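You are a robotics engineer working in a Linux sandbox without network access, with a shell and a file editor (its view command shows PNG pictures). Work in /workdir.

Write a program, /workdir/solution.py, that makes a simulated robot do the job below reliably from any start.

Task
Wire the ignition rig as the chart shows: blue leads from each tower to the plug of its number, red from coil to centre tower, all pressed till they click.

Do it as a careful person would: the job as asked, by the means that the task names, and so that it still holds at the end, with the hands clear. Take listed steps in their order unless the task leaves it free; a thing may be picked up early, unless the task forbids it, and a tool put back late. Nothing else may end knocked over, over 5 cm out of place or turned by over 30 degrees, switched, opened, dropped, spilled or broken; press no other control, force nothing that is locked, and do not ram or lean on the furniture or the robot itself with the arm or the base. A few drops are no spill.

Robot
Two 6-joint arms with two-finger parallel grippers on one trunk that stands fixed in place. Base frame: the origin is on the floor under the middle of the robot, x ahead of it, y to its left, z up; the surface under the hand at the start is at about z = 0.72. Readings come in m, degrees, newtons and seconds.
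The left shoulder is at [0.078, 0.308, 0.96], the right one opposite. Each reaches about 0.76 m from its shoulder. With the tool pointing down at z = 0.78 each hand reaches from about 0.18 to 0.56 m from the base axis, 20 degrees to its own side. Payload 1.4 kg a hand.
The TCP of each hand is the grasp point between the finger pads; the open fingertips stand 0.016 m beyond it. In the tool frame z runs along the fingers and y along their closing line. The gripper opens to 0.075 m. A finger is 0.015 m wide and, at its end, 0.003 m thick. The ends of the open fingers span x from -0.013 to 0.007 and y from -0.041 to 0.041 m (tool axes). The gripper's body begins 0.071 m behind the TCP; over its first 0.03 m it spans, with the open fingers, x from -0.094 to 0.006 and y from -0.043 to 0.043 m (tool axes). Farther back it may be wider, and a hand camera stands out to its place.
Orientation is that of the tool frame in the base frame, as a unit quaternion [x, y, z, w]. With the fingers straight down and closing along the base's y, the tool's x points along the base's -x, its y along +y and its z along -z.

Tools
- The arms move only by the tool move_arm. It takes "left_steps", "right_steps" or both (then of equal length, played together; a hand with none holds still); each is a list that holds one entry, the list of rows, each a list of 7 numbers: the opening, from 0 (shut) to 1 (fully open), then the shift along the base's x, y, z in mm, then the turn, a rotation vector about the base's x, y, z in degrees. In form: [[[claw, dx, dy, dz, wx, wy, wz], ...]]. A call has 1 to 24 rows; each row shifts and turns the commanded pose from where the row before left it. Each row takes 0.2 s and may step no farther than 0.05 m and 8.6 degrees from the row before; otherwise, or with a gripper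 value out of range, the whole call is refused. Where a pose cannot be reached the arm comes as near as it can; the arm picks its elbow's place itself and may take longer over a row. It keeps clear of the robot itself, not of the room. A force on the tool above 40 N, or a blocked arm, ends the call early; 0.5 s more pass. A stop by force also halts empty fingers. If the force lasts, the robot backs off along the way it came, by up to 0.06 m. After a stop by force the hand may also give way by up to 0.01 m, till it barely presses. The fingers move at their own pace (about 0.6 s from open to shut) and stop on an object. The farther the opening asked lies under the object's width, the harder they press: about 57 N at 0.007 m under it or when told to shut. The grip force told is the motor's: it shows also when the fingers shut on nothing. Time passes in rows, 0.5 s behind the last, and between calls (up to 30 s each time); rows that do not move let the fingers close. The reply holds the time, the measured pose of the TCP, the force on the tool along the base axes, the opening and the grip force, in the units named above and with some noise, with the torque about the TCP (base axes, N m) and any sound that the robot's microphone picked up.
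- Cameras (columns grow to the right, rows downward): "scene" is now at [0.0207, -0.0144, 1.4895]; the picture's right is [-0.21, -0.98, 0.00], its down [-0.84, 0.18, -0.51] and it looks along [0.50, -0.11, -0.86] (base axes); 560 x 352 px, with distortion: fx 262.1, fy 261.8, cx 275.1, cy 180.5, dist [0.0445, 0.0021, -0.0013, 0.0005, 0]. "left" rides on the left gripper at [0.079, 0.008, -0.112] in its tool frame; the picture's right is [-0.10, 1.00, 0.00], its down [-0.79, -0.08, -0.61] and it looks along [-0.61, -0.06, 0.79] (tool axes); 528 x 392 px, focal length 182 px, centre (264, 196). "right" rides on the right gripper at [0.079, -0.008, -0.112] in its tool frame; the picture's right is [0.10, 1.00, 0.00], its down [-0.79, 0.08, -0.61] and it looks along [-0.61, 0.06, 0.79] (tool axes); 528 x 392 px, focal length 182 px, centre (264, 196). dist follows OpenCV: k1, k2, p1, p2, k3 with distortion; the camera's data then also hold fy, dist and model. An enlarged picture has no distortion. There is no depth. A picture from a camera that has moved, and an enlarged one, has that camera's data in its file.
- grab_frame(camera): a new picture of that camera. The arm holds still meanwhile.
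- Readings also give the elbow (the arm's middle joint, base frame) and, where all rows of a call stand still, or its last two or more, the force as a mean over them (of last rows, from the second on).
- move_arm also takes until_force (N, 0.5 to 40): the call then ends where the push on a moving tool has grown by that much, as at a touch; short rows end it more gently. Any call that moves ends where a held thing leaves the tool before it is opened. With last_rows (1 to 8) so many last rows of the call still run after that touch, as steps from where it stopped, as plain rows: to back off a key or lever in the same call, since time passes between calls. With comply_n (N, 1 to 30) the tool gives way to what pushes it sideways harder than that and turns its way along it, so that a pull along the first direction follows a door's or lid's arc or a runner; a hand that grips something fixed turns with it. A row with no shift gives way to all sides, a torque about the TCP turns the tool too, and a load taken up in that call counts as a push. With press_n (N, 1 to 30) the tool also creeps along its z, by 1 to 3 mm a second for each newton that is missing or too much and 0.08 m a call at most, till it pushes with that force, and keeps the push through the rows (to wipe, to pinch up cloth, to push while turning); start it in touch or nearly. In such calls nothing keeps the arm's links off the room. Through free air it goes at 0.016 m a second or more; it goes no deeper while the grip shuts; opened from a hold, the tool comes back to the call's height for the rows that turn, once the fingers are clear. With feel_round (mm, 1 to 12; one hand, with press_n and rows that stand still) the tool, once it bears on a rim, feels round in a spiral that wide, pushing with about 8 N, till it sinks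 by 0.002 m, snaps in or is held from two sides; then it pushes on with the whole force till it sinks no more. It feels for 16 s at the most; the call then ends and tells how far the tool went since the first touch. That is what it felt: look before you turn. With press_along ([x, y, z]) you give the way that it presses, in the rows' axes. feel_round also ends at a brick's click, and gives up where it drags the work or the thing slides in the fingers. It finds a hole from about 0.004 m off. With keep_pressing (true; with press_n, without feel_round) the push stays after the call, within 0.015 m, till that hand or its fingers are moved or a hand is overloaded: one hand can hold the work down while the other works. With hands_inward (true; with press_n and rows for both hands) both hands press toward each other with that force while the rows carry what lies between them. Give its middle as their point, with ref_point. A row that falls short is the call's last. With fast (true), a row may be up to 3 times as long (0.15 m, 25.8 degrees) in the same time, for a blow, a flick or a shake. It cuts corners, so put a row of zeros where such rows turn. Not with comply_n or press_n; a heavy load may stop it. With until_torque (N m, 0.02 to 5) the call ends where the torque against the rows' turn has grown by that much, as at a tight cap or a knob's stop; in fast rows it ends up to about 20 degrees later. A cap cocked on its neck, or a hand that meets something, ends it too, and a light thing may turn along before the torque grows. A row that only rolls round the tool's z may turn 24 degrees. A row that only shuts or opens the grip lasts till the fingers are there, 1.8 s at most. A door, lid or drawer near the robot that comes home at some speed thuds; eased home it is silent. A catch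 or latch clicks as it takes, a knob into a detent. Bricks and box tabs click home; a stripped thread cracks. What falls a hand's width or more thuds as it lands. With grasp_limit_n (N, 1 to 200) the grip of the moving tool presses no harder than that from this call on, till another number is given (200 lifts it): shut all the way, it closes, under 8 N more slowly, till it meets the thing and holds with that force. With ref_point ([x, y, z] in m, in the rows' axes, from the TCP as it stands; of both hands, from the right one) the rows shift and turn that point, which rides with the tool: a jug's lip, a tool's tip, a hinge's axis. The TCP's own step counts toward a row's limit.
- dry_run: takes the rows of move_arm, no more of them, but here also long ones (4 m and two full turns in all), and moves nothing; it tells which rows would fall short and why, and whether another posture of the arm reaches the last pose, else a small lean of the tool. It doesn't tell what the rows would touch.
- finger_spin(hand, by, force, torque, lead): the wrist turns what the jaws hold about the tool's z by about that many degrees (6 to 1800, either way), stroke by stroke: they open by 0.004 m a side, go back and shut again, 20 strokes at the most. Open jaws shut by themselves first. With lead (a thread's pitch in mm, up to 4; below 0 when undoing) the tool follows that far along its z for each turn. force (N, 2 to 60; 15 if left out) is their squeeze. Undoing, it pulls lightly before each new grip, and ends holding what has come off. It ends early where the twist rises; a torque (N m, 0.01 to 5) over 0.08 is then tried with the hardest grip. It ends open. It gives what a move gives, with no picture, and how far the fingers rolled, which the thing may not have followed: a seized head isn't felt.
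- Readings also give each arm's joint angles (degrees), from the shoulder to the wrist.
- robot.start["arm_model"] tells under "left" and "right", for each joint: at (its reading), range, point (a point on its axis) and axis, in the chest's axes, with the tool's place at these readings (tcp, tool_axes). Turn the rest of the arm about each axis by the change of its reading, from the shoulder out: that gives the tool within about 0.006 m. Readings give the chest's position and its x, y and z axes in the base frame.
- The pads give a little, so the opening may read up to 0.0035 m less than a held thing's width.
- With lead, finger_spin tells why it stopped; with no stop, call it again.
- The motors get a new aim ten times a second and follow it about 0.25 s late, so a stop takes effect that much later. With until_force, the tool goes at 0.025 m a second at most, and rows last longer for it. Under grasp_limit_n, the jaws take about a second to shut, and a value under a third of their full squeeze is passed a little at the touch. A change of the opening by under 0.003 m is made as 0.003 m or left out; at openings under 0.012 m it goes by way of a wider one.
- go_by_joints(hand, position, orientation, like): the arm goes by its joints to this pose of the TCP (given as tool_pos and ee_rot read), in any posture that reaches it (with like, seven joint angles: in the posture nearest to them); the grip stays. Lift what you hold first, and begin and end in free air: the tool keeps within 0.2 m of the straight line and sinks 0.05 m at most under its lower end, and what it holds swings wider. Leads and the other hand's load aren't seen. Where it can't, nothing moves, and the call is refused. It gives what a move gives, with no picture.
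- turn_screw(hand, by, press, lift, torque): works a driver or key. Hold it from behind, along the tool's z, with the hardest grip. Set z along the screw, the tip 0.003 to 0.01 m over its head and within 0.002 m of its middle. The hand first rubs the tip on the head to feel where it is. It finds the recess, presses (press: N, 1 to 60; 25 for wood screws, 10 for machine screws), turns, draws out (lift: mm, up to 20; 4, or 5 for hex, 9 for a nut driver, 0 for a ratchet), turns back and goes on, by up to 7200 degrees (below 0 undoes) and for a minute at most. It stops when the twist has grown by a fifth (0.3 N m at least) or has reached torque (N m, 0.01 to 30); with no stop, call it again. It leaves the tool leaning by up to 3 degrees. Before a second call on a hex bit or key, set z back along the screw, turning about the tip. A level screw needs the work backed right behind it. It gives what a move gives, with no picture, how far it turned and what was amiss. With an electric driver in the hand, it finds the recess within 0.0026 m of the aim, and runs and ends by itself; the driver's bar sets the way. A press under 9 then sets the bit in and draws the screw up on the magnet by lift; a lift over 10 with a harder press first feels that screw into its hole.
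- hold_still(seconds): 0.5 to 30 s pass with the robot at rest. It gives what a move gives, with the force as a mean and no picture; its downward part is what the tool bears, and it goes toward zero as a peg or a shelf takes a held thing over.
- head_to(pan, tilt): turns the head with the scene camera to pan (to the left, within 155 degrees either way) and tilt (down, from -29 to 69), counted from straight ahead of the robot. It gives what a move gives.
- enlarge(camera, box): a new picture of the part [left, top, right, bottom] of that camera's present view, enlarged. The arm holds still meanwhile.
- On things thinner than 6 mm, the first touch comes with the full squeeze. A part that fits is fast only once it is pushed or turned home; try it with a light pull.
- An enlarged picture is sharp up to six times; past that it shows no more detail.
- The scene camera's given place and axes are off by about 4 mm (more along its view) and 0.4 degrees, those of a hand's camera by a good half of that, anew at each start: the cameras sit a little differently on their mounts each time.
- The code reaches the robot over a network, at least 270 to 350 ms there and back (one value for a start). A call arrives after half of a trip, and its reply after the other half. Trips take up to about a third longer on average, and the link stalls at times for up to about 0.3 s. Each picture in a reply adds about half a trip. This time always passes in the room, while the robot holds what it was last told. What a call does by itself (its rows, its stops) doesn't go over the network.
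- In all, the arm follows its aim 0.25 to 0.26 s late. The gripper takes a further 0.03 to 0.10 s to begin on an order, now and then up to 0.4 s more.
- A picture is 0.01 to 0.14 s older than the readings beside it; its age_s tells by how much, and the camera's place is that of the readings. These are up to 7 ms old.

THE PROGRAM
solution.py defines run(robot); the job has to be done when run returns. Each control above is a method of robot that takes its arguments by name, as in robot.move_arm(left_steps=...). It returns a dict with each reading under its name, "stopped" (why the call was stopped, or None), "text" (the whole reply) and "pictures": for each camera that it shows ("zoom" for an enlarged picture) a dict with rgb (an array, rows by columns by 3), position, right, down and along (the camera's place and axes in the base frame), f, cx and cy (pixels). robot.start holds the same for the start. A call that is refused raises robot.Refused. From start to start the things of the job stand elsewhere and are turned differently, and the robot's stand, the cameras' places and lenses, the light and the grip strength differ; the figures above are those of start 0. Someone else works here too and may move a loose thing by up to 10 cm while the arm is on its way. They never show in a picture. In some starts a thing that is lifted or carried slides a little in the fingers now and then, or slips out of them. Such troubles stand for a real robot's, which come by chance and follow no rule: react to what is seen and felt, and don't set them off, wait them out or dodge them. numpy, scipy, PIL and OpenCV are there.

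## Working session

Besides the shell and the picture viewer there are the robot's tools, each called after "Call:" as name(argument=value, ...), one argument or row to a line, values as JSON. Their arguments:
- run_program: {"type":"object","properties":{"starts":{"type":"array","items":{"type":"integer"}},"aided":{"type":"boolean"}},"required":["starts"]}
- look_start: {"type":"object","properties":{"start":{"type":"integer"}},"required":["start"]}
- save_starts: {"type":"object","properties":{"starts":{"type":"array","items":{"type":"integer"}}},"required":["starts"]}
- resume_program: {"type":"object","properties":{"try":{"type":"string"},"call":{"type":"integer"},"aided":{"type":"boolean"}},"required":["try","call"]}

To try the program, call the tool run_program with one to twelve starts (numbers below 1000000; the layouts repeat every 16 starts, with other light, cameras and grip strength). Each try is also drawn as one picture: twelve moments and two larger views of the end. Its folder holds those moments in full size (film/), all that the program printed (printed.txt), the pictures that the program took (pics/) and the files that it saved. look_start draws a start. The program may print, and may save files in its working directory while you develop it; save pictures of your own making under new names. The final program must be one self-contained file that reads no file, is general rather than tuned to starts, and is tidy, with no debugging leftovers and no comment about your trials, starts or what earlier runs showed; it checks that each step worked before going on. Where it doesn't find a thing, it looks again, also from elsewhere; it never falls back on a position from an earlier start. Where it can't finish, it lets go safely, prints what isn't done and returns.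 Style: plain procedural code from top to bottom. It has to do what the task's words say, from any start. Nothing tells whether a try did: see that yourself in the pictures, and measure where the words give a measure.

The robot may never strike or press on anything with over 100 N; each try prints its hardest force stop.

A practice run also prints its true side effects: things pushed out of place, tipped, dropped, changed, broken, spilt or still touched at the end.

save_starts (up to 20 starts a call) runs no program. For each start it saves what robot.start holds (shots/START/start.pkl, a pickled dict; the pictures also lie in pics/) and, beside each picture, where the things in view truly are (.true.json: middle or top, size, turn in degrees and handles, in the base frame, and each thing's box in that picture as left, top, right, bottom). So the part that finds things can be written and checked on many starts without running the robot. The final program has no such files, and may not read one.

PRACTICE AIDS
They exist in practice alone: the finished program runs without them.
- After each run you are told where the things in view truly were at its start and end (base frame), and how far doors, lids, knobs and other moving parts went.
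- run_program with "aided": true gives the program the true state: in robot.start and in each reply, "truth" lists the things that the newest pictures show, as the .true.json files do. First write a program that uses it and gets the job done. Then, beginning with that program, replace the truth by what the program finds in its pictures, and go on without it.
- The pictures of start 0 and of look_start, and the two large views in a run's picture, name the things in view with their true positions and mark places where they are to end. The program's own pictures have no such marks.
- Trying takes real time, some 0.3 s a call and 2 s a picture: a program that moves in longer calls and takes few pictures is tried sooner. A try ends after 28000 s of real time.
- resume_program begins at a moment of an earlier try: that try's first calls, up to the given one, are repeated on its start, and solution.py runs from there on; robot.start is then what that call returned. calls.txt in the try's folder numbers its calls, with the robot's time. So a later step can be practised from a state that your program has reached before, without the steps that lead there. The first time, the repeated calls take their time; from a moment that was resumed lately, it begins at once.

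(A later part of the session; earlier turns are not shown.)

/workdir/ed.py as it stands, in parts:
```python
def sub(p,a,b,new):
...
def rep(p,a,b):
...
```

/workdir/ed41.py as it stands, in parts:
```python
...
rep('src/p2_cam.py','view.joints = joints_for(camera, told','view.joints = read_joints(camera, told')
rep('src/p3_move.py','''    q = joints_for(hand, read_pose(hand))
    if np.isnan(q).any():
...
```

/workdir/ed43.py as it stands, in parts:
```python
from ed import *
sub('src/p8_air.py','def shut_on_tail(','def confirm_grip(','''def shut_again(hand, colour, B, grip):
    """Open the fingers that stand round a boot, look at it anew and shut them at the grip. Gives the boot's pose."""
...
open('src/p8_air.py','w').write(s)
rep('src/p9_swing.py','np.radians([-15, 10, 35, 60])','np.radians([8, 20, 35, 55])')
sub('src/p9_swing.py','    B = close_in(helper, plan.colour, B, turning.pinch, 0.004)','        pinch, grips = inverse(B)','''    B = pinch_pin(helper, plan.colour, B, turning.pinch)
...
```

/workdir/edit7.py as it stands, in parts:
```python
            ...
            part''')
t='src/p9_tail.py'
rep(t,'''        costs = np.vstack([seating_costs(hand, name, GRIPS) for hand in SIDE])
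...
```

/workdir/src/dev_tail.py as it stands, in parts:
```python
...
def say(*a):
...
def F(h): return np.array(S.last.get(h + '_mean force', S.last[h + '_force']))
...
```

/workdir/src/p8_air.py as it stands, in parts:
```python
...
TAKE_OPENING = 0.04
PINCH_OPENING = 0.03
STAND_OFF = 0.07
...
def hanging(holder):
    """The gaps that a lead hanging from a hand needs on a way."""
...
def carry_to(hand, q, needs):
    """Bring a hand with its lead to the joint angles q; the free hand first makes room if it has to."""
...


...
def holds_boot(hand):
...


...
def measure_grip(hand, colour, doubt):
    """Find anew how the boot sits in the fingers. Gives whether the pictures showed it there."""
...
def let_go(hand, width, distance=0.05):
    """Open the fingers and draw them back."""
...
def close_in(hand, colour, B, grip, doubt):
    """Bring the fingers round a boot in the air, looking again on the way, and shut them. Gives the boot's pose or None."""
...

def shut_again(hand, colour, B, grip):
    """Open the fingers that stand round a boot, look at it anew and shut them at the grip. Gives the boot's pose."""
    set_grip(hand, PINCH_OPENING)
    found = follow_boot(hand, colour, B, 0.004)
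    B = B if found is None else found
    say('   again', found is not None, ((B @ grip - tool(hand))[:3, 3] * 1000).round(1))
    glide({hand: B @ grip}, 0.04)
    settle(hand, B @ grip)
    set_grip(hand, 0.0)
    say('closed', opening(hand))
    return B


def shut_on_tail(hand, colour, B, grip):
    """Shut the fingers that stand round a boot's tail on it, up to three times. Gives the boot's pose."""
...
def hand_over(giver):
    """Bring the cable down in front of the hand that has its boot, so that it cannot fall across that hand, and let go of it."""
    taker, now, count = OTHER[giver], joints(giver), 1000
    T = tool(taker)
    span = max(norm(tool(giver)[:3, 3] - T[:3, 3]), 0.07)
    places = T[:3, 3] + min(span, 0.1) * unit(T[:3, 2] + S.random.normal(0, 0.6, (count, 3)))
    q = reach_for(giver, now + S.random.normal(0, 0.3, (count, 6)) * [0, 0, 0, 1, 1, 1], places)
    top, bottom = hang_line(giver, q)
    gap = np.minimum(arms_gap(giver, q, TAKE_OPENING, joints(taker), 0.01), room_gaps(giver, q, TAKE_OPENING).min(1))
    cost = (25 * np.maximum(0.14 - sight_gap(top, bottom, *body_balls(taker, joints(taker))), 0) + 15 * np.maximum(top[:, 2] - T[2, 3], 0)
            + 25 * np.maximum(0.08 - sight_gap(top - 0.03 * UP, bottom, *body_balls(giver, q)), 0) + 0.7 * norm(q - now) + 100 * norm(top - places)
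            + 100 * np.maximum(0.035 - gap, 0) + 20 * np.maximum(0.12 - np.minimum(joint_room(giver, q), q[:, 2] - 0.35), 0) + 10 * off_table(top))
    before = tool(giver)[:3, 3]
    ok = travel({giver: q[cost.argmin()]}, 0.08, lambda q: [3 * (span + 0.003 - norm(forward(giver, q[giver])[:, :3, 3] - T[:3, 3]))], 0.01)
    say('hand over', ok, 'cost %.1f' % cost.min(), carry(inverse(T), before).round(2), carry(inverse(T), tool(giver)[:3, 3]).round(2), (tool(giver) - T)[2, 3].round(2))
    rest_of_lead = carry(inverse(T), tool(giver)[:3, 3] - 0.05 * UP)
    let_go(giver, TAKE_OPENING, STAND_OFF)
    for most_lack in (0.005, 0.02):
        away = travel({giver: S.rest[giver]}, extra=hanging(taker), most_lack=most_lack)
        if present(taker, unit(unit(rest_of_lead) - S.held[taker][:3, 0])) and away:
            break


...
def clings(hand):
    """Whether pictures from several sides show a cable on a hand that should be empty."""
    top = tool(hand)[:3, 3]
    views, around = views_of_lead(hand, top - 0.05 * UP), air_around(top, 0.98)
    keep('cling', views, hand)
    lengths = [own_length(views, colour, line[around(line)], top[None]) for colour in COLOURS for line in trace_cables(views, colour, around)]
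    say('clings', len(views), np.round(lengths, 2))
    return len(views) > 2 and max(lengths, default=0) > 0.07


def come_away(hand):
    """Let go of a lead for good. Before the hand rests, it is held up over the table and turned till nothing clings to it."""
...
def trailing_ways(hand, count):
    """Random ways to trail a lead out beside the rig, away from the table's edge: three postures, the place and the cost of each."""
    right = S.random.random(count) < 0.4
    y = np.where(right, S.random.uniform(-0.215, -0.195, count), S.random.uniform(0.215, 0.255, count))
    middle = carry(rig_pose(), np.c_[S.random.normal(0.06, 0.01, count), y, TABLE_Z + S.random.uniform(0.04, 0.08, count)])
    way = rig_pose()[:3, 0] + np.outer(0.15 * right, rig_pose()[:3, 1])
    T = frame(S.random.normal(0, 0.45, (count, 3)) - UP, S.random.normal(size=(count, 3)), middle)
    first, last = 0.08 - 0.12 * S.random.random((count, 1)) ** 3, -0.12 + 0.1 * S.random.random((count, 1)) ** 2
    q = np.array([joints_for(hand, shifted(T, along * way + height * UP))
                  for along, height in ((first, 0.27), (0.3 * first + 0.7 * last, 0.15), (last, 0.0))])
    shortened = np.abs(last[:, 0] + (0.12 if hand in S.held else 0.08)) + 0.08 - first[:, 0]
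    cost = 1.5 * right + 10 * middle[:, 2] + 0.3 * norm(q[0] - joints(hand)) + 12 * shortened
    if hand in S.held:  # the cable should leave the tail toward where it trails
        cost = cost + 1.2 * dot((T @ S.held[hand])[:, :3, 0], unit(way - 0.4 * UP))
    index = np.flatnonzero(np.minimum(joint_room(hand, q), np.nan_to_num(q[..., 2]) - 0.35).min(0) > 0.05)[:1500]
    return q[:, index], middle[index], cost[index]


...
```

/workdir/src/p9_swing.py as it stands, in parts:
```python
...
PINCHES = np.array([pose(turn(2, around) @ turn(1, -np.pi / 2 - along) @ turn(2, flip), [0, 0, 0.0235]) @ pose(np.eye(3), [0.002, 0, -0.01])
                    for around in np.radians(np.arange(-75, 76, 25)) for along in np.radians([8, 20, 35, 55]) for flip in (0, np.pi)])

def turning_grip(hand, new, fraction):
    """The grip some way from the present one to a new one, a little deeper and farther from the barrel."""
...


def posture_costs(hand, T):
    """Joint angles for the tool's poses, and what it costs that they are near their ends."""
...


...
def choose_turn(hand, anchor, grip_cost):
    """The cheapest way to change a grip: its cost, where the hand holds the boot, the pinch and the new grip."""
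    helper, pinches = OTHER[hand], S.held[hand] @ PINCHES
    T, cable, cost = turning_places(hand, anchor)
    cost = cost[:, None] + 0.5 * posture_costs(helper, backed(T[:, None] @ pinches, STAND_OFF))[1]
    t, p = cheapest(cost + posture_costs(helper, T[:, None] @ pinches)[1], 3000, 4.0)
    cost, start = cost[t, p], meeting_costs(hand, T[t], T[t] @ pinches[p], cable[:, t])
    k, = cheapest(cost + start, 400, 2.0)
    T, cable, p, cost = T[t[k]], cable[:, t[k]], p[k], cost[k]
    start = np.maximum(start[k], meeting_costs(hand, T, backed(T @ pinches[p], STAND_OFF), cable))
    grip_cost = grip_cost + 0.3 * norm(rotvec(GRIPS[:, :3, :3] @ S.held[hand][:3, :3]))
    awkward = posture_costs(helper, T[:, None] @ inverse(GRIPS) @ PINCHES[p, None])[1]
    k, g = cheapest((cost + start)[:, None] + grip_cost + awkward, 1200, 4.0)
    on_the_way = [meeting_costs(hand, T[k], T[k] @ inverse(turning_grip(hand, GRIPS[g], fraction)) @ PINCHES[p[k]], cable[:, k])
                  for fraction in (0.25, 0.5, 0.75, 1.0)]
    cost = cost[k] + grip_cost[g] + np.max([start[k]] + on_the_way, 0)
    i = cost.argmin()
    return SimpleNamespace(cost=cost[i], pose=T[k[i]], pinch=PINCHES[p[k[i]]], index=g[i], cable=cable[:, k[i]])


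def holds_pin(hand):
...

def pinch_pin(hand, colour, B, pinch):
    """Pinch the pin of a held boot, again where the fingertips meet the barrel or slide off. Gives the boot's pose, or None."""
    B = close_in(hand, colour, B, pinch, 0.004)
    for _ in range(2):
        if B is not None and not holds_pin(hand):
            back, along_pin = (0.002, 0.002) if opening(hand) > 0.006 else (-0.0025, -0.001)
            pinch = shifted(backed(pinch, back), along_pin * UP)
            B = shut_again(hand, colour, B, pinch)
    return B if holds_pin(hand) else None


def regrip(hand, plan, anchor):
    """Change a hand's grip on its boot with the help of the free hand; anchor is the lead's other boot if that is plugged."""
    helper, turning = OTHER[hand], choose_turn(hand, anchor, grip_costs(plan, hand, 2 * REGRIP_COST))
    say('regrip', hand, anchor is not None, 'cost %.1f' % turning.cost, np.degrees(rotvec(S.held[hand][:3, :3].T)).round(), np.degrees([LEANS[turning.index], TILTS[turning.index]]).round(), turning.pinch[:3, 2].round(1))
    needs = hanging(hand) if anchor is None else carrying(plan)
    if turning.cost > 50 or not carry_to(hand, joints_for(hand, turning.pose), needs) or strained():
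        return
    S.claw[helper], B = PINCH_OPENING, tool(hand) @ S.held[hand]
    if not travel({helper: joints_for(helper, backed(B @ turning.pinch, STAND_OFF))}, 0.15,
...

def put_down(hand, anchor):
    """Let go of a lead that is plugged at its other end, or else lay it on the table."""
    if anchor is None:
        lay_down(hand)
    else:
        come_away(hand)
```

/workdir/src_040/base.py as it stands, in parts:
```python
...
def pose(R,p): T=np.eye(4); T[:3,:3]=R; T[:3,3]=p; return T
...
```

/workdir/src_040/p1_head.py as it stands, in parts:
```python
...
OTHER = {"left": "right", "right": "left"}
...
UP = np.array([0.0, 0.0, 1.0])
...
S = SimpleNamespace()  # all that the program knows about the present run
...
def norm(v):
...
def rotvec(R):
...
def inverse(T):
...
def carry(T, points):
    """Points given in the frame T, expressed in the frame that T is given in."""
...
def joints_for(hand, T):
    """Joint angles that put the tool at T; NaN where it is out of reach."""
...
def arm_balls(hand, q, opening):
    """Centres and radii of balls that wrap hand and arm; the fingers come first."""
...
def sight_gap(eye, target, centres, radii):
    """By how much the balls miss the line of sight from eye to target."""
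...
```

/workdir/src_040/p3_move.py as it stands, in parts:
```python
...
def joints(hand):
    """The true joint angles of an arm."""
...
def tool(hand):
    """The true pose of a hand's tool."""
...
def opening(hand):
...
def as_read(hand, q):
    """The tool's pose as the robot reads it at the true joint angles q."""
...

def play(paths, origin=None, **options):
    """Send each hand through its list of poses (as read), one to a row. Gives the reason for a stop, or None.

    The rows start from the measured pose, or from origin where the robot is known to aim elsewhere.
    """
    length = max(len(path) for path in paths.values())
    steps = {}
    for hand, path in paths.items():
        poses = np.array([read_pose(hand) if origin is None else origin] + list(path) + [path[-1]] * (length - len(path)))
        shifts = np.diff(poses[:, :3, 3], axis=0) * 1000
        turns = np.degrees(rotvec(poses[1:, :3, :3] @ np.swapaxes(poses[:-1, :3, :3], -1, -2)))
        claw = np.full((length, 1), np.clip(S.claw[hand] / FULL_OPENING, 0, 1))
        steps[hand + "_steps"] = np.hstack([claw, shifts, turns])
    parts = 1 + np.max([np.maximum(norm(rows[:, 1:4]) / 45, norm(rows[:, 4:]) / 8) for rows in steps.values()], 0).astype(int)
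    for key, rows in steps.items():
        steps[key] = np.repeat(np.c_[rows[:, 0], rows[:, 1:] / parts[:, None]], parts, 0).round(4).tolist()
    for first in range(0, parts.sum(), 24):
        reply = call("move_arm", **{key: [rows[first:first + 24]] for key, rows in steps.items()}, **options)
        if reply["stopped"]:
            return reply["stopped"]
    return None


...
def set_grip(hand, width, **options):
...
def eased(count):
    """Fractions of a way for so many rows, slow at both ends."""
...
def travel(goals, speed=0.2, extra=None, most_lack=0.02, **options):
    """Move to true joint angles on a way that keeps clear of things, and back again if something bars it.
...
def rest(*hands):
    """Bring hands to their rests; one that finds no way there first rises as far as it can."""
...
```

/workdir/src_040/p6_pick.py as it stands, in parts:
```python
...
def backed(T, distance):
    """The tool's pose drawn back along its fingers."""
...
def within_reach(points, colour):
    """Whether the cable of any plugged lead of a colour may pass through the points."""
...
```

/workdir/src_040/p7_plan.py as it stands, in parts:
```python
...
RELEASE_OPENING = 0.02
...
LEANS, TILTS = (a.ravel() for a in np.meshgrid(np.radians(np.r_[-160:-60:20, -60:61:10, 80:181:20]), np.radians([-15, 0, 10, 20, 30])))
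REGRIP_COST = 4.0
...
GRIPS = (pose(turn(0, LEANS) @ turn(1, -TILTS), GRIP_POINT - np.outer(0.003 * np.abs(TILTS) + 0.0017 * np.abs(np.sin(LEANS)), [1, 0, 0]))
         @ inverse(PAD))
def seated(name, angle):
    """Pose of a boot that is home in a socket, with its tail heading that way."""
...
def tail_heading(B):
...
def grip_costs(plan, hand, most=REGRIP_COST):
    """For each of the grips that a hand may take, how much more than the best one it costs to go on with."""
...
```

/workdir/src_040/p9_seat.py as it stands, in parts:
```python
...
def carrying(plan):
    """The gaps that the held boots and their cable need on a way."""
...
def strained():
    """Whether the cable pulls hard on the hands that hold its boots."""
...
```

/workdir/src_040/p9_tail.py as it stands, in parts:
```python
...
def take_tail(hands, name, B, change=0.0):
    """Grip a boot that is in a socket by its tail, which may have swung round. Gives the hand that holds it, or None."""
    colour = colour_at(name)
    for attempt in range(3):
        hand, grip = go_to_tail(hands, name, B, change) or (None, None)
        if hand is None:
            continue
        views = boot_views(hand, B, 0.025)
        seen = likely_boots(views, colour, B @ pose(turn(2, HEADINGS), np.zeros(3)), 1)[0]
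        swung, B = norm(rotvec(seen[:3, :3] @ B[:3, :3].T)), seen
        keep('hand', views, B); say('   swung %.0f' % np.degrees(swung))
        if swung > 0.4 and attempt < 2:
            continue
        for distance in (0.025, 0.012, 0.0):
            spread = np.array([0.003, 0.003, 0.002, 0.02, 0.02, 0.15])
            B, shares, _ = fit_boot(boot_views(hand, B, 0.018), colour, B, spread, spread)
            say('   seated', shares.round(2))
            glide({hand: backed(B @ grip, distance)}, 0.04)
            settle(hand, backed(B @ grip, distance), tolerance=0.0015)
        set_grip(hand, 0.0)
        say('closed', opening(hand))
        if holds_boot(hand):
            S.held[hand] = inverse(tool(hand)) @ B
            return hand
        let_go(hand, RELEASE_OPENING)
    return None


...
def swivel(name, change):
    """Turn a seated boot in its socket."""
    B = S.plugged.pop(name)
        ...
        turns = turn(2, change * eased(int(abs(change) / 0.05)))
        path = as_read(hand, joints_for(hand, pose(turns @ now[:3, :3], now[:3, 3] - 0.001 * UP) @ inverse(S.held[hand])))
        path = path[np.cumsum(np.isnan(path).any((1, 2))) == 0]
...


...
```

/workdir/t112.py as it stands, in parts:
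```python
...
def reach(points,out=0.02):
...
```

```bash
cd /workdir && cat src/p9_seat.py; sed -n 60,200p src/p7_plan.py
```

```text
# ---------------------------------------------------------------- pressing the boots in

PIN_LENGTH = PIN_TIP[2] - BARREL_BASE
HOVER = 0.022
PUSHES = (6, 11, 15, 19, 22, 25, 28, 31, 34, 36)  # newtons


def winding(T, toward):
    """By what angle a cable from the fingers toward a point misses the hand's body and the boot that they hold."""
    way = unit(((toward - T[..., :3, 3])[..., None, :] @ T[..., :3, :3])[..., 0, :])
    angles = np.radians(np.arange(50, 226, 12))
    return np.arccos((way[..., :1] * np.sin(angles) + way[..., 2:] * np.cos(angles)).max(-1).clip(-1, 1))


def cable_gaps(tools, boots):
    """What the cable between two boots has to spare: in its length, and in keeping off the tools that hold them."""
    ends = [carry(B, TAIL_END - [0.03, 0, 0]) for B in boots]
    gaps = [CABLE_LENGTH - 0.1 - norm(ends[0] - ends[1])]
    for T, end in zip(tools, ends[::-1]):
        gaps.append(0.04 * (winding(T, end) - 0.7))
        gaps.append(0.5 * (sight_gap(*ends, carry(T, HAND_BALLS[:, :3]), HAND_BALLS[:, 3]) - 0.015 - 0.3 * gaps[0]))
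    return gaps


def carrying(plan):
    """The gaps that the held boots and their cable need on a way."""
    def gaps(q):
        tools = [forward(hand, q[hand]) for hand in S.held]
        boots = [T @ held for T, held in zip(tools, S.held.values())]
        return ([bench_distance(carry(B, PIN_TIP)) - 0.025 for B in boots]
                + cable_gaps(tools, boots + [S.plugged[name] for name in plan.names if name in S.plugged]))
    return gaps


def strained():
    """Whether the cable pulls hard on the hands that hold its boots."""
    forces = [np.array(S.last[hand + "_force"]) for hand in S.held]
    return norm(forces[0] - forces[1]) > 30 and norm(forces).min() > 12 if len(forces) == 2 else any(norm(force) > 26 for force in forces)


def over_socket(hand, name, angle, height):
    """The tool's pose that has the pin's tip at a height over a socket."""
    return shifted(seated(name, angle), (PIN_LENGTH + height) * UP) @ inverse(S.held[hand])


def waiting_posture(hand, own, busy):
    """Where a hand can wait with its boot while the other works at the pose busy: cost and joint angles."""
    other, count = OTHER[hand], 6000
    shifts = S.random.normal(size=(count, 3)) * [0.08, 0.08, 0.05] + [0, 0.05 * SIDE[hand], 0.07]
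    turns = S.random.normal(0, 0.45, (count, 3))
    T = pose(rotation(turns) @ own[:3, :3], own[:3, 3] + shifts)
    q, low = joints_for(hand, T), shifted(busy, -HOVER * UP)
    spare, *clear = cable_gaps([T, low], [T @ S.held[hand], low @ S.held[other]])
    cost = (2 * norm(shifts) + 0.4 * norm(turns) + 60 * np.maximum(0.025 - spare, 0) + 12 * np.maximum(spare - 0.05, 0)
            + 60 * np.maximum(0.012 - np.array(clear), 0).sum(0)
            + 20 * np.maximum(0.12 - np.minimum(joint_room(hand, q), np.nan_to_num(q[:, 2]) - 0.35), 0)
            + 60 * np.maximum(0.05 - bench_distance(carry(T @ S.held[hand], PIN_TIP)), 0))
    index = np.argsort(cost)[:900]
    index = index[cost[index] < 20]
    if not len(index):
        return np.inf, np.full(6, np.nan)
    q, cost = q[index], cost[index]
    gaps = [room_gaps(hand, q, 0.01).min(1), strand_gap(hand, q, 0.01) + 0.015]
    for way in (busy, shifted(busy, -(HOVER + PIN_LENGTH) * UP), backed(shifted(busy, -HOVER * UP), 0.04)):
        posture = joints_for(other, way)
        if not np.isnan(posture).any():
            gaps.append(arms_gap(hand, q, 0.01, posture, RELEASE_OPENING))
    gap = np.min(gaps, 0)
    cost = cost + 80 * np.maximum(0.04 - gap, 0) + 99 * (gap < 0.01)
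    return cost.min(), q[cost.argmin()]


def bear(hand, point, aim, upright, forces):
    """Aim the soft joints so that a point of the tool exerts the forces, one to a row. Gives the new aim."""
    q = joints_for(hand, pose(upright, carry(read_pose(hand), point) - upright @ point))
    goals = forward(hand, q + np.asarray(forces) @ yielding(hand, q, point).T)
    if np.isnan(goals).any():
        return aim
    rows = 1 + int(norm(rotvec(goals[0, :3, :3] @ aim[:3, :3].T)) / 0.05)
    stopped = play({hand: list(between(aim, goals[0], np.arange(1, rows + 1) / rows)) + list(goals[1:])}, aim)
    return read_pose(hand) if stopped else goals[-1]


def pushing(force, rocking=0.0):
    """The forces of a push straight down; a sideways force that goes round once frees a pin that sticks."""
    return np.vstack([np.zeros(3), rocking * heading(np.linspace(0, 2 * np.pi, 7 if rocking else 0)), np.zeros((2, 3))]) - force * UP


def push_to_click(hand, point, aim, forces, limit):
    """Push harder step by step, till the click or till the force read passes the limit, and ease off. Gives whether it came."""
    clicks, start, upright = S.clicks, carry(read_pose(hand), point), read_pose(hand)[:3, :3]
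    for force in forces:
        aim = bear(hand, point, aim, upright, pushing(force, 2.0 * (force > 12)))
        gone = carry(read_pose(hand), point) - start
        say('   push', force, (gone * 1000).round(1), F(hand).round())
        if S.clicks > clicks or S.last["stopped"] or norm(S.last[hand + "_force"]) > limit or norm(gone[:2]) > 0.006 + 0.0004 * force:
            break
    bear(hand, point, aim, upright, pushing(0))
    return S.clicks > clicks


def pull_out(hand, name):
    """Draw the held boot up and clear of a socket, pulling harder while it sticks. Gives whether it came."""
    aim, tip, force = read_pose(hand), carry(S.held[hand], PIN_TIP), 0
    upright, height, stops = aim[:3, :3], (carry(tool(hand), tip) - socket_place(name))[2], 0
    for _ in range(20):
        before, pops = height, S.pops
        aim = bear(hand, tip, aim, upright, pushing(-force))
        height = (carry(tool(hand), tip) - socket_place(name))[2]
        say('   pull', force, round(1000 * height, 1), F(hand).round(), opening(hand))
        stops += bool(S.last["stopped"])
        if height > 0.0008 * force - 0.003 or not holds_boot(hand) or stops == 2:
            break
        force = 5 if S.pops > pops or height > before + 0.012 else min(force + 4, 38)
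    bear(hand, tip, aim, upright, pushing(0))
    return holds_boot(hand) and height > -0.003 and not glide({hand: shifted(tool(hand), 0.03 * UP)}, 0.05)


def inched(hand, point, shifts):
    """Poses (as read) that shift a point of the tool by shoulder and elbow alone, as the soft wrist sticks in small moves."""
    now = read_pose(hand)
    q = np.tile(read_joints(hand, now), (len(shifts), 1))
    return forward(hand, reach_for(hand, q, carry(now, point) + shifts, point))


def inch(hand, point, shift):
    return play({hand: inched(hand, point, np.outer(eased(1 + int(norm(shift) / 0.005)), shift))})


def pin_view(hand, hole):
    return look(hand, np.vstack([hole, carry(tool(hand) @ S.held[hand], np.array([PIN_TIP, TAIL_END, BOOT_TOP]))]), 0.017)


def sight_pin(hand, colour, hole, reach):
    """Find the held boot's pin anew, and a socket's hole in the same picture. Gives the hole, or None."""
    view = pin_view(hand, hole)
    shift, share = centre_pin(view, colour, tool(hand) @ S.held[hand])
    B = shifted(tool(hand) @ S.held[hand], shift * (share > 0.55))
    S.held[hand] = inverse(tool(hand)) @ B
    found, score = find_hole(view, hole, reach, [B])
    keep('pin', view, B, found)
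    say('   pin', ((carry(B, PIN_TIP) - found) * 1000).round(1), 'read', ((carry(B, PIN_TIP) - hole) * 1000).round(1), round(score, 2), round(share, 2))
    return found if score > 0.3 else None


def pin_miss(view, B, hole):
    """By how much a pin that was set down missed the hole (None if it went in behind the near rim), and the hole in this picture."""
    found, score = find_hole(view, hole, 0.007, [B])
    tip, centre = carry(B, PIN_TIP), found if score > 0.3 else hole
    sight = unit(tip - view.T[:3, 3])
    miss, ahead = tip - centre - sight * (tip - centre)[2] / sight[2], unit(sight * [1, 1, 0])
    beyond, aside = -dot(miss, ahead), norm(np.cross(miss, ahead))
    rim = centre - 0.0041 * ahead + np.outer([-0.0006, 0, 0.0006], np.cross(UP, ahead))
    on_rim = sample(colours(view)["yellow"], project(view, rim)).mean() > 0.5
    hidden = sample(colours(view)["yellow"], project(view, tip + 0.0007 * unit(B[:3, 2] - sight * dot(sight, B[:3, 2])))) < 0.5
    lined_up = beyond - max(aside, 0.0005) > (0.0015 if hidden else 0.0025) and aside < 0.002
    sunk = (tip - hole)[2] < -0.0075 and hidden and (lined_up or (score < 0.3 and aside < 0.004))
    keep('pin', view, B, found)
    say('   land u %.1f v %.1f z %.1f' % (1000 * dot(miss, ahead), 1000 * np.cross(ahead, miss)[2], 1000 * (tip - centre)[2]), round(score, 2), 'brass %.1f' % (not hidden), ((tip - hole) * 1000).round(1), 'rim' * int(on_rim), 'cover %.0f' % (100 * cable_over(view, centre, 0.0078, [B])))
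    return None if norm((tip - hole)[:2]) < 0.0065 and (sunk or (lined_up and not on_rim)) else miss, centre


def enter(hand, name, plan):
    """Steer the held pin over a socket and set it down, till it goes in. Gives the hole's place and the arm's aim, or None."""
    hole, seen, landings = socket_place(name), False, 0
    bias = 0.001 * unit((camera_now(hand)[:3, 3] - hole) * [1, 1, 0])
    for step in range(20):
        found = sight_pin(hand, plan.colour, hole, 0.006 if seen else 0.012)
        if found is not None:
            hole, seen = found, True
        if landings == 6 or (step >= 2 and not seen) or not holds_boot(hand):
            plan.barred += not seen
            break
        tip = carry(S.held[hand], PIN_TIP)
        way = hole + bias - carry(tool(hand), tip)
        if seen and way[2] > -0.012 and norm(way[:2]) < 0.0035:
            path = inched(hand, tip, np.vstack([way * [1, 1, 0.3], way * [1, 1, 0.7], way, way - 0.003 * UP]))
            if play({hand: path}):
                break
            upright = path[-1][:3, :3]
            aim = bear(hand, tip, path[-1], upright, np.vstack([np.outer([-2, -4], UP), pushing(min(7 + 1.5 * landings, 11), 1.5)]))
            view, B = pin_view(hand, hole), tool(hand) @ S.held[hand]
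            miss, centre = pin_miss(view, B, hole)
            covered = cable_over(view, centre, 0.0078, [B], 0.004 if miss is None else 1.0) > 0.045 * 1.5 ** plan.covered
            if miss is None and not covered:
                return hole, aim
            bear(hand, tip, aim, upright, pushing(0))
            if covered:
                say('COVERED')
                plan.covered += 1
                plan.barred += 1
                break
            bias, landings = bias - 0.45 * miss / max(norm(miss) / 0.0045, 1), landings + 1
            way = np.maximum(hole - carry(tool(hand), tip), 0) * UP + 0.002 * UP
        if inch(hand, tip, way + 0.007 * UP):
            break
    return None


def shut_empty(hand):
    """Shut the fingers on nothing, drawing farther back as long as they catch something. They stay open otherwise."""
    for _ in range(2):
        if opening(hand) > 0.002:
            set_grip(hand, 0.0)
        if opening(hand) < 0.002:
            return True
        say('   caught', opening(hand))
        let_go(hand, TAKE_OPENING, 0.03)
    return False


def pressing_pose(hand, name, B):
    """The best way to set a corner of the shut fingertips on a boot's top: its cost, the tool's pose and the corner."""
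    leans, tilts = (a.ravel() for a in np.meshgrid(np.radians([-30, -15, 0, 15, 30]), np.radians([12, 20, 30])))
    R = seated(name, HEADINGS)[:, None, :3, :3] @ turn(0, leans) @ turn(1, -tilts)
    corners = np.broadcast_to(np.c_[0 * leans + 0.004, 0.0025 * np.sign(leans), 0 * leans + 0.016], R.shape[:-1])
    T = pose(R, carry(B, BOOT_TOP) - dot(R, corners[..., None, :]))
    q = np.nan_to_num(joints_for(hand, T))
    gap = arms_gap(hand, q, 0.0, joints(OTHER[hand]), opening(OTHER[hand]))
    cost = (pressing_costs(hand, T, corners, 0.0) + 5 * leans ** 2 + 0.5 * norm(q - joints(hand)) + 80 * np.maximum(0.035 - gap, 0)
            + S.random.uniform(0, 0.3, gap.shape))
    return cost.min(), T.reshape(-1, 4, 4)[cost.argmin()], corners.reshape(-1, 3)[cost.argmin()]


def press_home(hand, name, colour, B):
    """Press a boot that stands in its socket home with the shut fingertips.

    Gives whether it clicked, or None where the boot is not there.
    """
    cost, T, corner = pressing_pose(hand, name, B)
    say('press', name, round(cost, 1))
    shut_empty(hand)
    if cost > 50 or not travel({hand: joints_for(hand, shifted(T, 0.035 * UP))}, 0.1) or not shut_empty(hand):
        return False
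    glide({hand: shifted(T, 0.015 * UP)}, 0.05)
    clicked = False
    for step in range(8):
        views = boot_views(hand, B, 0.016)
        spread = np.array([0.002 if step else 0.004] * 2 + [0.002, 0.06, 0.06, 0.15])
        found, shares, _ = fit_boot(views, colour, B, spread, spread)
        keep('hand', views, found)
        if shares.max() < 0.25 and max(find_hole(view, socket_place(name), 0.007)[1] for view in views) > 0.45:
            say('   top gone', shares.round(2))
            clicked = None
            break
        if shares[0] > 0.17:
            sight = found[:3, 3] - views[0].T[:3, 3]
            B = shifted(found, sight * (B[2, 3] - found[2, 3]) / sight[2])
        way = carry(B, BOOT_TOP) - carry(tool(hand), corner)
        say('   top', shares.round(2), (-way * 1000).round(1))
        if way[2] > -0.009 and norm(way[:2]) < 0.002 + 0.0004 * step:
            path = inched(hand, corner, np.outer(eased(4), way - 0.004 * UP))
            clicked = not play({hand: path}) and push_to_click(hand, corner, path[-1], PUSHES, 37)
            break
        if inch(hand, corner, way + max(-way[2] - 0.008, 0.005) * UP):
            break
    glide({hand: shifted(T, 0.035 * UP)}, 0.06)
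    return clicked


def insert(hand, name, angle, plan):
    """Put the held boot's pin into a socket and press till it clicks. Gives whether the boot is left there."""
    for _ in range(2):
        T, clicks = over_socket(hand, name, angle, HOVER), S.clicks
        if glide({hand: T}, 0.05) or not holds_boot(hand) or strained():
            return False
        settle(hand, T, carry(S.held[hand], PIN_TIP), 0.005, 2)
        say('   hover', np.degrees(rotvec(tool(hand)[:3, :3] @ T[:3, :3].T)).round(1), F(hand).round(), 'q3 %.0f' % np.degrees(joints(hand)[2]))
        hole, aim = enter(hand, name, plan) or (None, None)
        say('ENTER', aim is not None)
        if aim is not None:
            tip = carry(S.held[hand], PIN_TIP)
            can_press = pressing_pose(hand, name, seated(name, angle))[0] < 50
            clicked = push_to_click(hand, tip, aim, PUSHES[1:5 if can_press else None], 28 if can_press else 36) or S.clicks > clicks
            offset = carry(tool(hand), tip) - hole
            say('   eased', clicked, (offset * 1000).round(1), F(hand).round())
            if clicked or (offset[2] < -0.0065 and norm(offset[:2]) < 0.0075):
                let_go(hand, RELEASE_OPENING, 0.06)
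                B = shifted(seated(name, angle), max(PIN_LENGTH + offset[2], 0.003) * UP)
                for _ in range(3):
                    if clicked is False:
                        clicked = press_home(hand, name, plan.colour, B)
                plan.barred += clicked is False
                if clicked is False and not draw_out([hand], name, shifted(seated(name, angle), 0.003 * UP)):
                    S.unclicked.append(name)
                    return True
                return bool(clicked)
        if not pull_out(hand, name) or not measure_grip(hand, plan.colour, 0.0012) or aim is None:
            break
    return False


def approach(plan, best):
    """Bring one held boot over its socket; the other hand, if it holds one too, waits nearby. Gives the hand and whether it got there."""
    hover = {hand: over_socket(hand, best.sockets[hand], best.angles[hand], HOVER) for hand in S.held}
    first = {hand: 0.4 * hand_costs(plan, hand)[0, best.index[0], way] for hand, way in zip(SIDE, best.index[1:])}
    for hand in best.anew:
        hover[hand] = shifted(seated(best.sockets[hand], best.angles[hand]), 0.07 * UP) @ GRIPS[grip_costs(plan, hand).argmin()]
    stops = S.stops
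    for most_lack in (0.005, 0.007, 0.012, 0.02) if len(S.held) == 2 else (0.02,):
        hand, goals = next(iter(S.held)), {}
        if len(S.held) == 2:
            waits = {hand: waiting_posture(hand, hover[hand], hover[OTHER[hand]]) for hand in SIDE}
            hand = max(SIDE, key=lambda hand: (hand not in best.anew, waits[hand][0] + first[hand]))
            goals[OTHER[hand]] = waits[OTHER[hand]][1]
            first[hand] -= 2
            say('waits', {h: round(w[0], 1) for h, w in waits.items()})
        goals[hand] = joints_for(hand, shifted(hover[hand], 0.015 * UP))
        arrived = travel(goals, 0.12, carrying(plan), most_lack)
        if arrived or S.stops > stops:
            break
    return hand, arrived


def seat_boot(plan):
    """Press in one of the held boots, or let go of one where both are held too awkwardly."""
    best = best_seating(plan)
    share, angles = best.sockets, best.angles
    if len(best.anew) == 2:
        say('both anew')
        give_up(S.random.choice(best.anew))
        return
    hand, arrived = approach(plan, best)
    name, covered = share[hand], plan.covered
    say('seat', hand, name, {h: np.degrees(t).round() for h, t in angles.items()}, 'cost %.1f' % best.cost, np.degrees(rotvec(S.held[hand][:3, :3].T)).round())
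    if arrived and not strained() and holds_boot(hand) and measure_grip(hand, plan.colour, 0.0012):
        cost = heading_costs(plan)
        if cost[best.index] > cost.min() + 2 or hand in best_seating(plan).anew:
            return
        if insert(hand, name, angles[hand], plan):
            S.plugged[name], plan.regrips, plan.covered, plan.barred = seated(name, angles[hand]), 0, 0, 0
            rest(hand)
            return
    say('seat failed', arrived, strained(), [F(h).round() for h in S.held])
    apart = off_heading(angles[hand])
    plan.failed[name] += 1 + 4 * (apart < 0.9) if plan.covered > covered else 3 + 5 * (apart < 0.4)
    if hand not in S.held:
        rest(hand)
    elif strained() and (not retrace() or strained()):
        give_up(hand)

def loop_shapes(names):
    """For each pair of tail headings, the curve that a lead's cable would roughly take, seen from above."""
    ways = heading(HEADINGS)[:, :2]
    a, b = (socket_place(name)[:2] - TAIL_END[0] * ways for name in names)
    t = np.linspace(0, 1, 25)[:, None]
    chord = (1 - t) ** 2 * (1 + 2 * t) * a[:, None, None] + t ** 2 * (3 - 2 * t) * b[:, None]
    bulge = t * (1 - t) ** 2 * ways[:, None, None] + t ** 2 * (1 - t) * ways[:, None]
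    size = np.full(chord.shape[:2] + (1, 1), 0.3)
    for _ in range(8):
        length = norm(np.diff(chord + size * bulge, axis=2)).sum(2)
        size = np.clip(size + 1.5 * (0.87 * CABLE_LENGTH - length)[..., None, None], 0.05, 1.2)
    return chord + size * bulge


def loop_costs(names):
    """For each pair of tail headings, how sharply the cable bends and how near it comes to free sockets and loose leads."""
    curves = loop_shapes(names)
    steps = np.diff(curves, axis=2)
    bends = np.arccos(np.clip(dot(unit(steps[:, :, 1:]), unit(steps[:, :, :-1])), -1, 1))
    cost = 0.004 * np.minimum(bends ** 2 / np.maximum(norm(steps[:, :, 1:]), 0.008), 150).sum(2)
    cost = cost + tail_costs(names[0])[:, None] + tail_costs(names[1])
    for name in SOCKETS:
        if name not in S.plugged:
            part = {names[0]: slice(8, None), names[1]: slice(-8)}.get(name, slice(None))
            nearest = norm(curves[:, :, part] - socket_place(name)[:2]).min(2)
            cost = cost + 2.0 * np.exp(-(nearest / 0.028) ** 2)
    loose = S.loose[np.abs(to_rig(S.loose)[:, 1]) > 0.16, :2]
    return cost + 0.2 * np.exp(-(cKDTree(loose).query(curves)[0] / 0.02) ** 2).sum(2).clip(max=5)


def make_plan(names, colour):
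    """Costs of all the ways to put in one lead, for both ways to share its sockets out between the hands.

    What has failed before with this lead is remembered.
    """
    plan = S.plans.setdefault(names, SimpleNamespace(
        names=names, colour=colour, shares=[dict(zip(SIDE, pair)) for pair in (names, names[::-1])],
        failed={name: np.zeros(len(HEADINGS)) for name in names}, clearings=0, given_up=0, regrips=0, covered=0, barred=0))
    plan.seating = {hand: np.array([seating_costs(hand, share[hand], GRIPS) for share in plan.shares]) for hand in SIDE}
    loop, leftward = loop_costs(names), socket_place(names[1])[1] - socket_place(names[0])[1]
    plan.loop = np.array([loop + 10 * max(leftward, 0), loop.T + 10 * max(-leftward, 0)])
    return plan


def off_heading(angle):
    """How far each of the headings is from an angle."""
    return np.abs((HEADINGS - angle + np.pi) % (2 * np.pi) - np.pi)


def tail_heading(B):
    return np.arctan2(-B[1, 0], -B[0, 0])


def hand_costs(plan, hand):
    """For each share and heading of the tail, the cost of a hand's part: with the grip that it has, and with a new one."""
    costs = np.full((2, 2, len(HEADINGS)), 99.0)
    for k, share in enumerate(plan.shares):
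        name = share[hand]
        if name in S.plugged:
            costs[0, k] *= (off_heading(tail_heading(S.plugged[name])) > 0.09) | (hand in S.held)
            continue
        if hand in S.held:
            costs[0, k] = plan.failed[name] + seating_costs(hand, name, inverse(S.held[hand])[None])[0]
        again = (REGRIP_COST + 1.5 * plan.regrips) * (hand in S.held)
        costs[1, k] = 0.5 * plan.failed[name] + plan.seating[hand][k].min(0) + again
    return costs


def heading_costs(plan):
    """Cost for each share and each pair of tail headings (left, right)."""
    return plan.loop + hand_costs(plan, "left").min(0)[:, :, None] + hand_costs(plan, "right").min(0)[:, None]


def best_seating(plan):
    """The cheapest way to go on: its cost, and for each hand the socket, the tail's heading and whether it must grip anew."""
    cost = heading_costs(plan)
    k, *ways = index = np.unravel_index(cost.argmin(), cost.shape)
    return SimpleNamespace(cost=cost.min(), index=index, sockets=plan.shares[k], angles=dict(zip(SIDE, HEADINGS[ways])),
                           anew=[hand for hand, way in zip(SIDE, ways) if hand in S.held and hand_costs(plan, hand)[:, k, way].argmin()])


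def grip_costs(plan, hand, most=REGRIP_COST):
    """For each of the grips that a hand may take, how much more than the best one it costs to go on with."""
    own = hand_costs(plan, hand)
    others = heading_costs(plan).min(2 if hand == "left" else 1) - own.min(0) + own[1] - plan.seating[hand].min(1)
    cost = (plan.seating[hand] + others[:, None]).min((0, 2)).reshape(len(set(TILTS)), -1)
    cost = np.minimum(cost - cost.min(), most)
    cost = (0.5 * cost + 0.5 * ndimage.uniform_filter(cost, 3, mode="nearest")).ravel() + 2 * (TILTS - 0.2) ** 2
    cost = cost + 0.7 * np.maximum(np.abs(LEANS) - 1.3, 0)
    return cost - cost.min()
```

```bash
cd /workdir && cp -r src src_041 && cat > ed44.py <<'E'
from ed import *
p='src/p9_swing.py'
rep(p,"np.radians([8, 20, 35, 55])","np.radians([10, 22, 35, 55])")
rep(p,"""    cost = cost[:, None] + 0.5 * posture_costs(helper, backed(T[:, None] @ pinches, STAND_OFF))[1]
""","""    cost = cost[:, None] + 0.5 * posture_costs(helper, backed(T[:, None] @ pinches, STAND_OFF))[1] + 2 * np.maximum(0.5 + PINCHES[:, 2, 2], 0)
""")
rep(p,"""        if B is not None and not holds_pin(hand):
""","""        if B is not None and not (holds_pin(hand) and opening(hand) > 0.0056):
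""")
sub(p,"def regrip(hand, plan, anchor):","def put_down",'''def turn_boot(hand, colour, B, new):
    """Open a hand, turn the boot by its pinched pin and shut the hand on its tail again. Gives whether the hand has it."""
    helper = OTHER[hand]
    pinch, grips = inverse(B) @ tool(helper), turning_grip(hand, new, np.r_[0, eased(22)])
    path = reachable(helper, B @ inverse(S.held.pop(hand)) @ inverse(grips) @ pinch)
    set_grip(hand, PINCH_OPENING)
    if len(path):
        play({helper: path})
    B = tool(helper) @ inverse(pinch)
    grip = GRIPS[norm(rotvec(inverse(B @ GRIPS)[:, :3, :3] @ tool(hand)[:3, :3])).argmin()]
    say('   turned', opening(helper), F(helper).round(), ((B @ grip - tool(hand))[:3, 3] * 1000).round())
    if not holds_pin(helper) or not within_reach(hand, B @ grip):
        return False
    B = shut_on_tail(hand, colour, B, grip)
    if holds_pin(helper) and not holds_boot(hand):
        let_go(hand, TAKE_OPENING, 0.04)
        B = close_in(hand, colour, tool(helper) @ inverse(pinch), grip, 0.005)
    if B is not None and holds_boot(hand):
        S.held[hand] = inverse(tool(hand)) @ B
    return hand in S.held


def regrip(hand, plan, anchor):
    """Change a hand's grip on its boot with the help of the free hand; anchor is the lead's other boot if that is plugged."""
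    helper, turning = OTHER[hand], choose_turn(hand, anchor, grip_costs(plan, hand, 2 * REGRIP_COST))
    say('regrip', hand, anchor is not None, 'cost %.1f' % turning.cost, np.degrees(rotvec(S.held[hand][:3, :3].T)).round(), np.degrees([LEANS[turning.index], TILTS[turning.index]]).round(), turning.pinch[:3, 2].round(1))
    needs = hanging(hand) if anchor is None else carrying(plan)
    if turning.cost > 50 or not carry_to(hand, joints_for(hand, turning.pose), needs) or strained():
        return

    def off_cable(q):
        return [sight_gap(*turning.cable, *arm_balls(helper, q[helper], PINCH_OPENING)) - 0.06]

    S.claw[helper], B = PINCH_OPENING, tool(hand) @ S.held[hand]
    if not travel({helper: joints_for(helper, backed(B @ turning.pinch, STAND_OFF))}, 0.15, off_cable):
        return
    B = pinch_pin(helper, plan.colour, B, turning.pinch)
    if B is None or turn_boot(hand, plan.colour, B, GRIPS[turning.index]):
        let_go(helper, PINCH_OPENING, STAND_OFF)
        travel({helper: S.rest[helper]}, extra=off_cable)
        measure_grip(hand, plan.colour, 0.003)
        say('regripped', np.degrees(rotvec(S.held[hand][:3, :3].T)).round(), opening(hand))
    elif holds_pin(helper):
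        let_go(hand, TAKE_OPENING, STAND_OFF)
        rest(hand)
        put_down(helper, anchor)
    else:  # the lead has slipped away and may hang on the open fingers
        let_go(helper, TAKE_OPENING, STAND_OFF)
        come_away(hand)


''')
p='src/p3_move.py'
rep(p,'''def play(paths, origin''','''def reachable(hand, poses):
    """True poses as the robot reads them, up to the first that is out of reach."""
    path = as_read(hand, joints_for(hand, poses))
    return path[np.cumsum(np.isnan(path).any((1, 2))) == 0]


def play(paths, origin''')
p='src/p9_tail.py'
sub(p,"        path = as_read(hand, joints_for(hand, pose(turns","        let_go(hand, RELEASE_OPENING)\n    S.plugged[name] = B",'''        path = reachable(hand, pose(turns @ now[:3, :3], now[:3, 3] - 0.001 * UP) @ inverse(S.held[hand]))
        if len(path):
            play({hand: path}, until_torque=0.8)
        B = seated(name, tail_heading(tool(hand) @ S.held[hand]))
        say('SWIVEL', name, hand, np.degrees([tail_heading(now), change, tail_heading(B)]).round(), F(hand).round(), S.last[hand + '_torque'], opening(hand))
''')
p='src/p8_air.py'
rep(p,'''def shut_again(hand, colour, B, grip):''','''def within_reach(hand, T):
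    """Whether a pose is so near that the fingers can go straight there."""
    return norm(T[:3, 3] - tool(hand)[:3, 3]) < 0.035


def shut_again(hand, colour, B, grip):''')
rep(p,"    B = B if found is None else found\n    say('   again'","    if found is not None and within_reach(hand, found @ grip):\n        B = found\n    say('   again'")
rep(p,"""    before = tool(giver)[:3, 3]
    ok = travel(""","    travel(")
rep(p,"say('hand over', ok, 'cost %.1f' % cost.min(), carry(inverse(T), before).round(2), ","say('hand over', 'cost %.1f' % cost.min(), ")
rep(p,"S.random.uniform(-0.215, -0.195, count), S.random.uniform(0.215, 0.255, count)","S.random.uniform(-0.205, -0.185, count), S.random.uniform(0.215, 0.25, count)")
rep(p,"first, last = 0.08 - 0.12 * S.random.random((count, 1)) ** 3, -0.12 + 0.1 * S.random.random((count, 1)) ** 2","first, last = 0.09 - 0.12 * S.random.random((count, 1)) ** 3, -0.08 + 0.08 * S.random.random((count, 1)) ** 2")
rep(p,"""    shortened = np.abs(last[:, 0] + (0.12 if hand in S.held else 0.08)) + 0.08 - first[:, 0]
    cost = 1.5 * right + 10 * middle[:, 2] + 0.3 * norm(q[0] - joints(hand)) + 12 * shortened
""","""    cost = 4 * right + 10 * middle[:, 2] + 0.3 * norm(q[0] - joints(hand)) - 10 * (first - last)[:, 0]
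""")
E
python3 ed44.py && grep -n "again" src/p8_air.py | head; cat t138.py; grep -h "again True" runs/04[01]*/log.txt | python3 -c "
import sys,re,numpy as np
v=[np.linalg.norm([float(x) for x in re.findall(r'-?\d+\.\d*',l.split('True')[1])]) for l in sys.stdin]
print(len(v),np.sort(v)[-15:].round())"
```

```text
313:    """Bring the fingers round a boot in the air, looking again on the way, and shut them. Gives the boot's pose or None."""
335:def shut_again(hand, colour, B, grip):
341:    say('   again', found is not None, ((B @ grip - tool(hand))[:3, 3] * 1000).round(1))
352:        B = shut_again(hand, colour, B, grip)
from t120 import *
import traceback
os.environ['SAY']='1'
lib.come_away=lambda h: print('   end', to_rig(tool(h)[:3,3]).round(3), 'z axis', tool(h)[:3,2].round(2), 'tail', (-(tool(h)@S.held[h])[:3,0]).round(2) if h in S.held else None)
n=0
for s in range(84,96):
    done=set()
    for f in sorted(glob.glob(f'runs/040_start{s}/ck_*.pkl')):
        state(f[5:-4]); 
        if len(S.held)==1 and tool(list(S.held)[0])[2,3]>1.15 and list(S.held)[0] not in done:
            h=list(S.held)[0]; done.add(h); mock(); print(s,f[-8:-4],h,rig_pose()[:2,3].round(2)); t=time.time(); lay_down(h); print('   %.1f s'%(time.time()-t))
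39 [ 11.  11.  11.  12.  13.  14.  14.  14.  14.  15.  17.  17.  25.  91.
 128.]
```

```bash
cd /workdir && cat > ed45.py <<'E'
from ed import *
p='src/p8_air.py'
rep(p,'"""Whether pictures from several sides show a cable on a hand that should be empty."""','"""Whether a cable may cling to a hand that should be empty, as far as pictures from several sides tell."""')
rep(p,"return len(views) > 2 and max(lengths, default=0) > 0.07","return len(views) < 3 or max(lengths, default=0) > 0.07")
E
python3 ed45.py; timeout 550 python3 t138.py 2>&1 | grep -v way | tail -75
```

```text
lay down right [0.03 0.23 0.79] 126.0 133.0 0.034 1114
   end [-0.047  0.23   0.791] z axis [ 0.71  0.01 -0.7 ] tail [-0.18  0.4  -0.9 ]
   0.1 s
87 0115 left [ 0.47 -0.13]
lay down left [0.05 0.22 0.77] 183.0 221.0 0.033 954
   end [-0.014  0.219  0.773] z axis [ 0.67 -0.17 -0.72] tail [ 0.7  -0.69  0.19]
   0.1 s
87 0296 right [ 0.47 -0.13]
lay down right [0.05 0.24 0.8 ] 200.0 218.0 0.037 1039
   end [-0.026  0.235  0.797] z axis [ 0.65  0.43 -0.62] tail [ 0.86 -0.35  0.38]
   0.1 s
88 0102 left [ 0.42 -0.08]
lay down left [0.05 0.22 0.77] 183.0 220.0 0.038 1500
   end [-0.012  0.22   0.771] z axis [ 0.53 -0.28 -0.8 ] tail [ 0.95 -0.18  0.26]
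   0.2 s
88 0290 right [ 0.42 -0.08]
lay down right [ 0.05 -0.2   0.77] 68.0 199.0 0.032 1500
   end [-0.034 -0.213  0.767] z axis [ 0.58  0.08 -0.81] tail [0.99 0.04 0.16]
   0.2 s
89 0114 right [ 0.42 -0.02]
lay down right [0.06 0.22 0.79] 110.0 186.0 0.017 1340
   end [-0.014  0.22   0.791] z axis [ 0.6   0.67 -0.44] tail [0.9  0.01 0.44]
   0.2 s
89 1252 left [ 0.42 -0.02]
lay down left [0.03 0.25 0.78] 12.0 53.0 0.03 1500
   end [-0.042  0.248  0.782] z axis [ 0.59 -0.39 -0.71] tail [0.42 0.86 0.27]
   0.2 s
90 0282 right [ 0.38 -0.14]
lay down right [0.03 0.23 0.78] 93.0 98.0 0.04 1500
   end [-0.043  0.234  0.776] z axis [ 0.63  0.45 -0.64] tail [0.63 0.58 0.51]
   0.1 s
90 0814 left [ 0.38 -0.14]
lay down left [0.05 0.22 0.78] 21.0 95.0 0.03 1500
   end [-0.025  0.216  0.783] z axis [ 0.35 -0.73 -0.58] tail [0.98 0.12 0.14]
   0.2 s
91 0110 left [ 0.42 -0.09]
lay down left [0.04 0.22 0.78] 122.0 171.0 0.046 1500
   end [-0.037  0.225  0.78 ] z axis [ 0.62 -0.18 -0.76] tail [0.96 0.03 0.29]
   0.2 s
91 0628 right [ 0.42 -0.09]
lay down right [0.05 0.25 0.79] 82.0 84.0 0.031 1500
   end [0.025 0.248 0.795] z axis [ 0.56  0.33 -0.76] tail [-0.45  0.45 -0.77]
   0.2 s
92 0110 left [ 0.43 -0.1 ]
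lay down left [0.05 0.22 0.78] 8.0 91.0 0.033 1481
   end [-0.02   0.219  0.782] z axis [ 0.4  -0.6  -0.69] tail [ 0.56  0.38 -0.74]
   0.1 s
92 0966 right [ 0.43 -0.1 ]
lay down right [0.08 0.24 0.78] 2.0 82.0 0.021 1500
   end [0.022 0.236 0.78 ] z axis [ 0.78  0.26 -0.57] tail [0.81 0.1  0.58]
   0.2 s
93 0123 left [ 0.42 -0.13]
lay down left [0.06 0.22 0.77] 86.0 97.0 0.035 1500
   end [-0.017  0.219  0.767] z axis [ 0.72  0.09 -0.69] tail [ 0.81 -0.04  0.58]
   0.1 s
93 0525 right [ 0.42 -0.13]
lay down right [0.05 0.25 0.77] 94.0 95.0 0.04 1500
   end [-0.023  0.248  0.775] z axis [ 0.75  0.22 -0.62] tail [ 0.45 -0.12  0.89]
   0.2 s
94 0359 left [ 0.38 -0.09]
lay down left [0.05 0.24 0.78] 167.0 180.0 0.033 1500
   end [-0.026  0.239  0.783] z axis [ 0.25 -0.59 -0.77] tail [ 0.99  0.14 -0.03]
   0.2 s
94 0626 right [ 0.38 -0.09]
lay down right [0.05 0.24 0.78] 156.0 171.0 0.033 1500
   end [-0.018  0.24   0.785] z axis [ 0.54  0.24 -0.8 ] tail [-0.54  0.37 -0.75]
   0.2 s
95 0128 left [ 0.42 -0.09]
lay down left [0.06 0.24 0.79] 128.0 147.0 0.038 1500
   end [-0.02  0.24  0.79] z axis [ 0.57 -0.38 -0.72] tail [ 0.78  0.49 -0.38]
   0.2 s
95 0299 right [ 0.42 -0.09]
lay down right [0.05 0.22 0.79] 92.0 133.0 0.024 1500
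   end [-0.032  0.221  0.79 ] z axis [ 0.59  0.18 -0.79] tail [-0.49  0.37 -0.79]
   0.2 s
```

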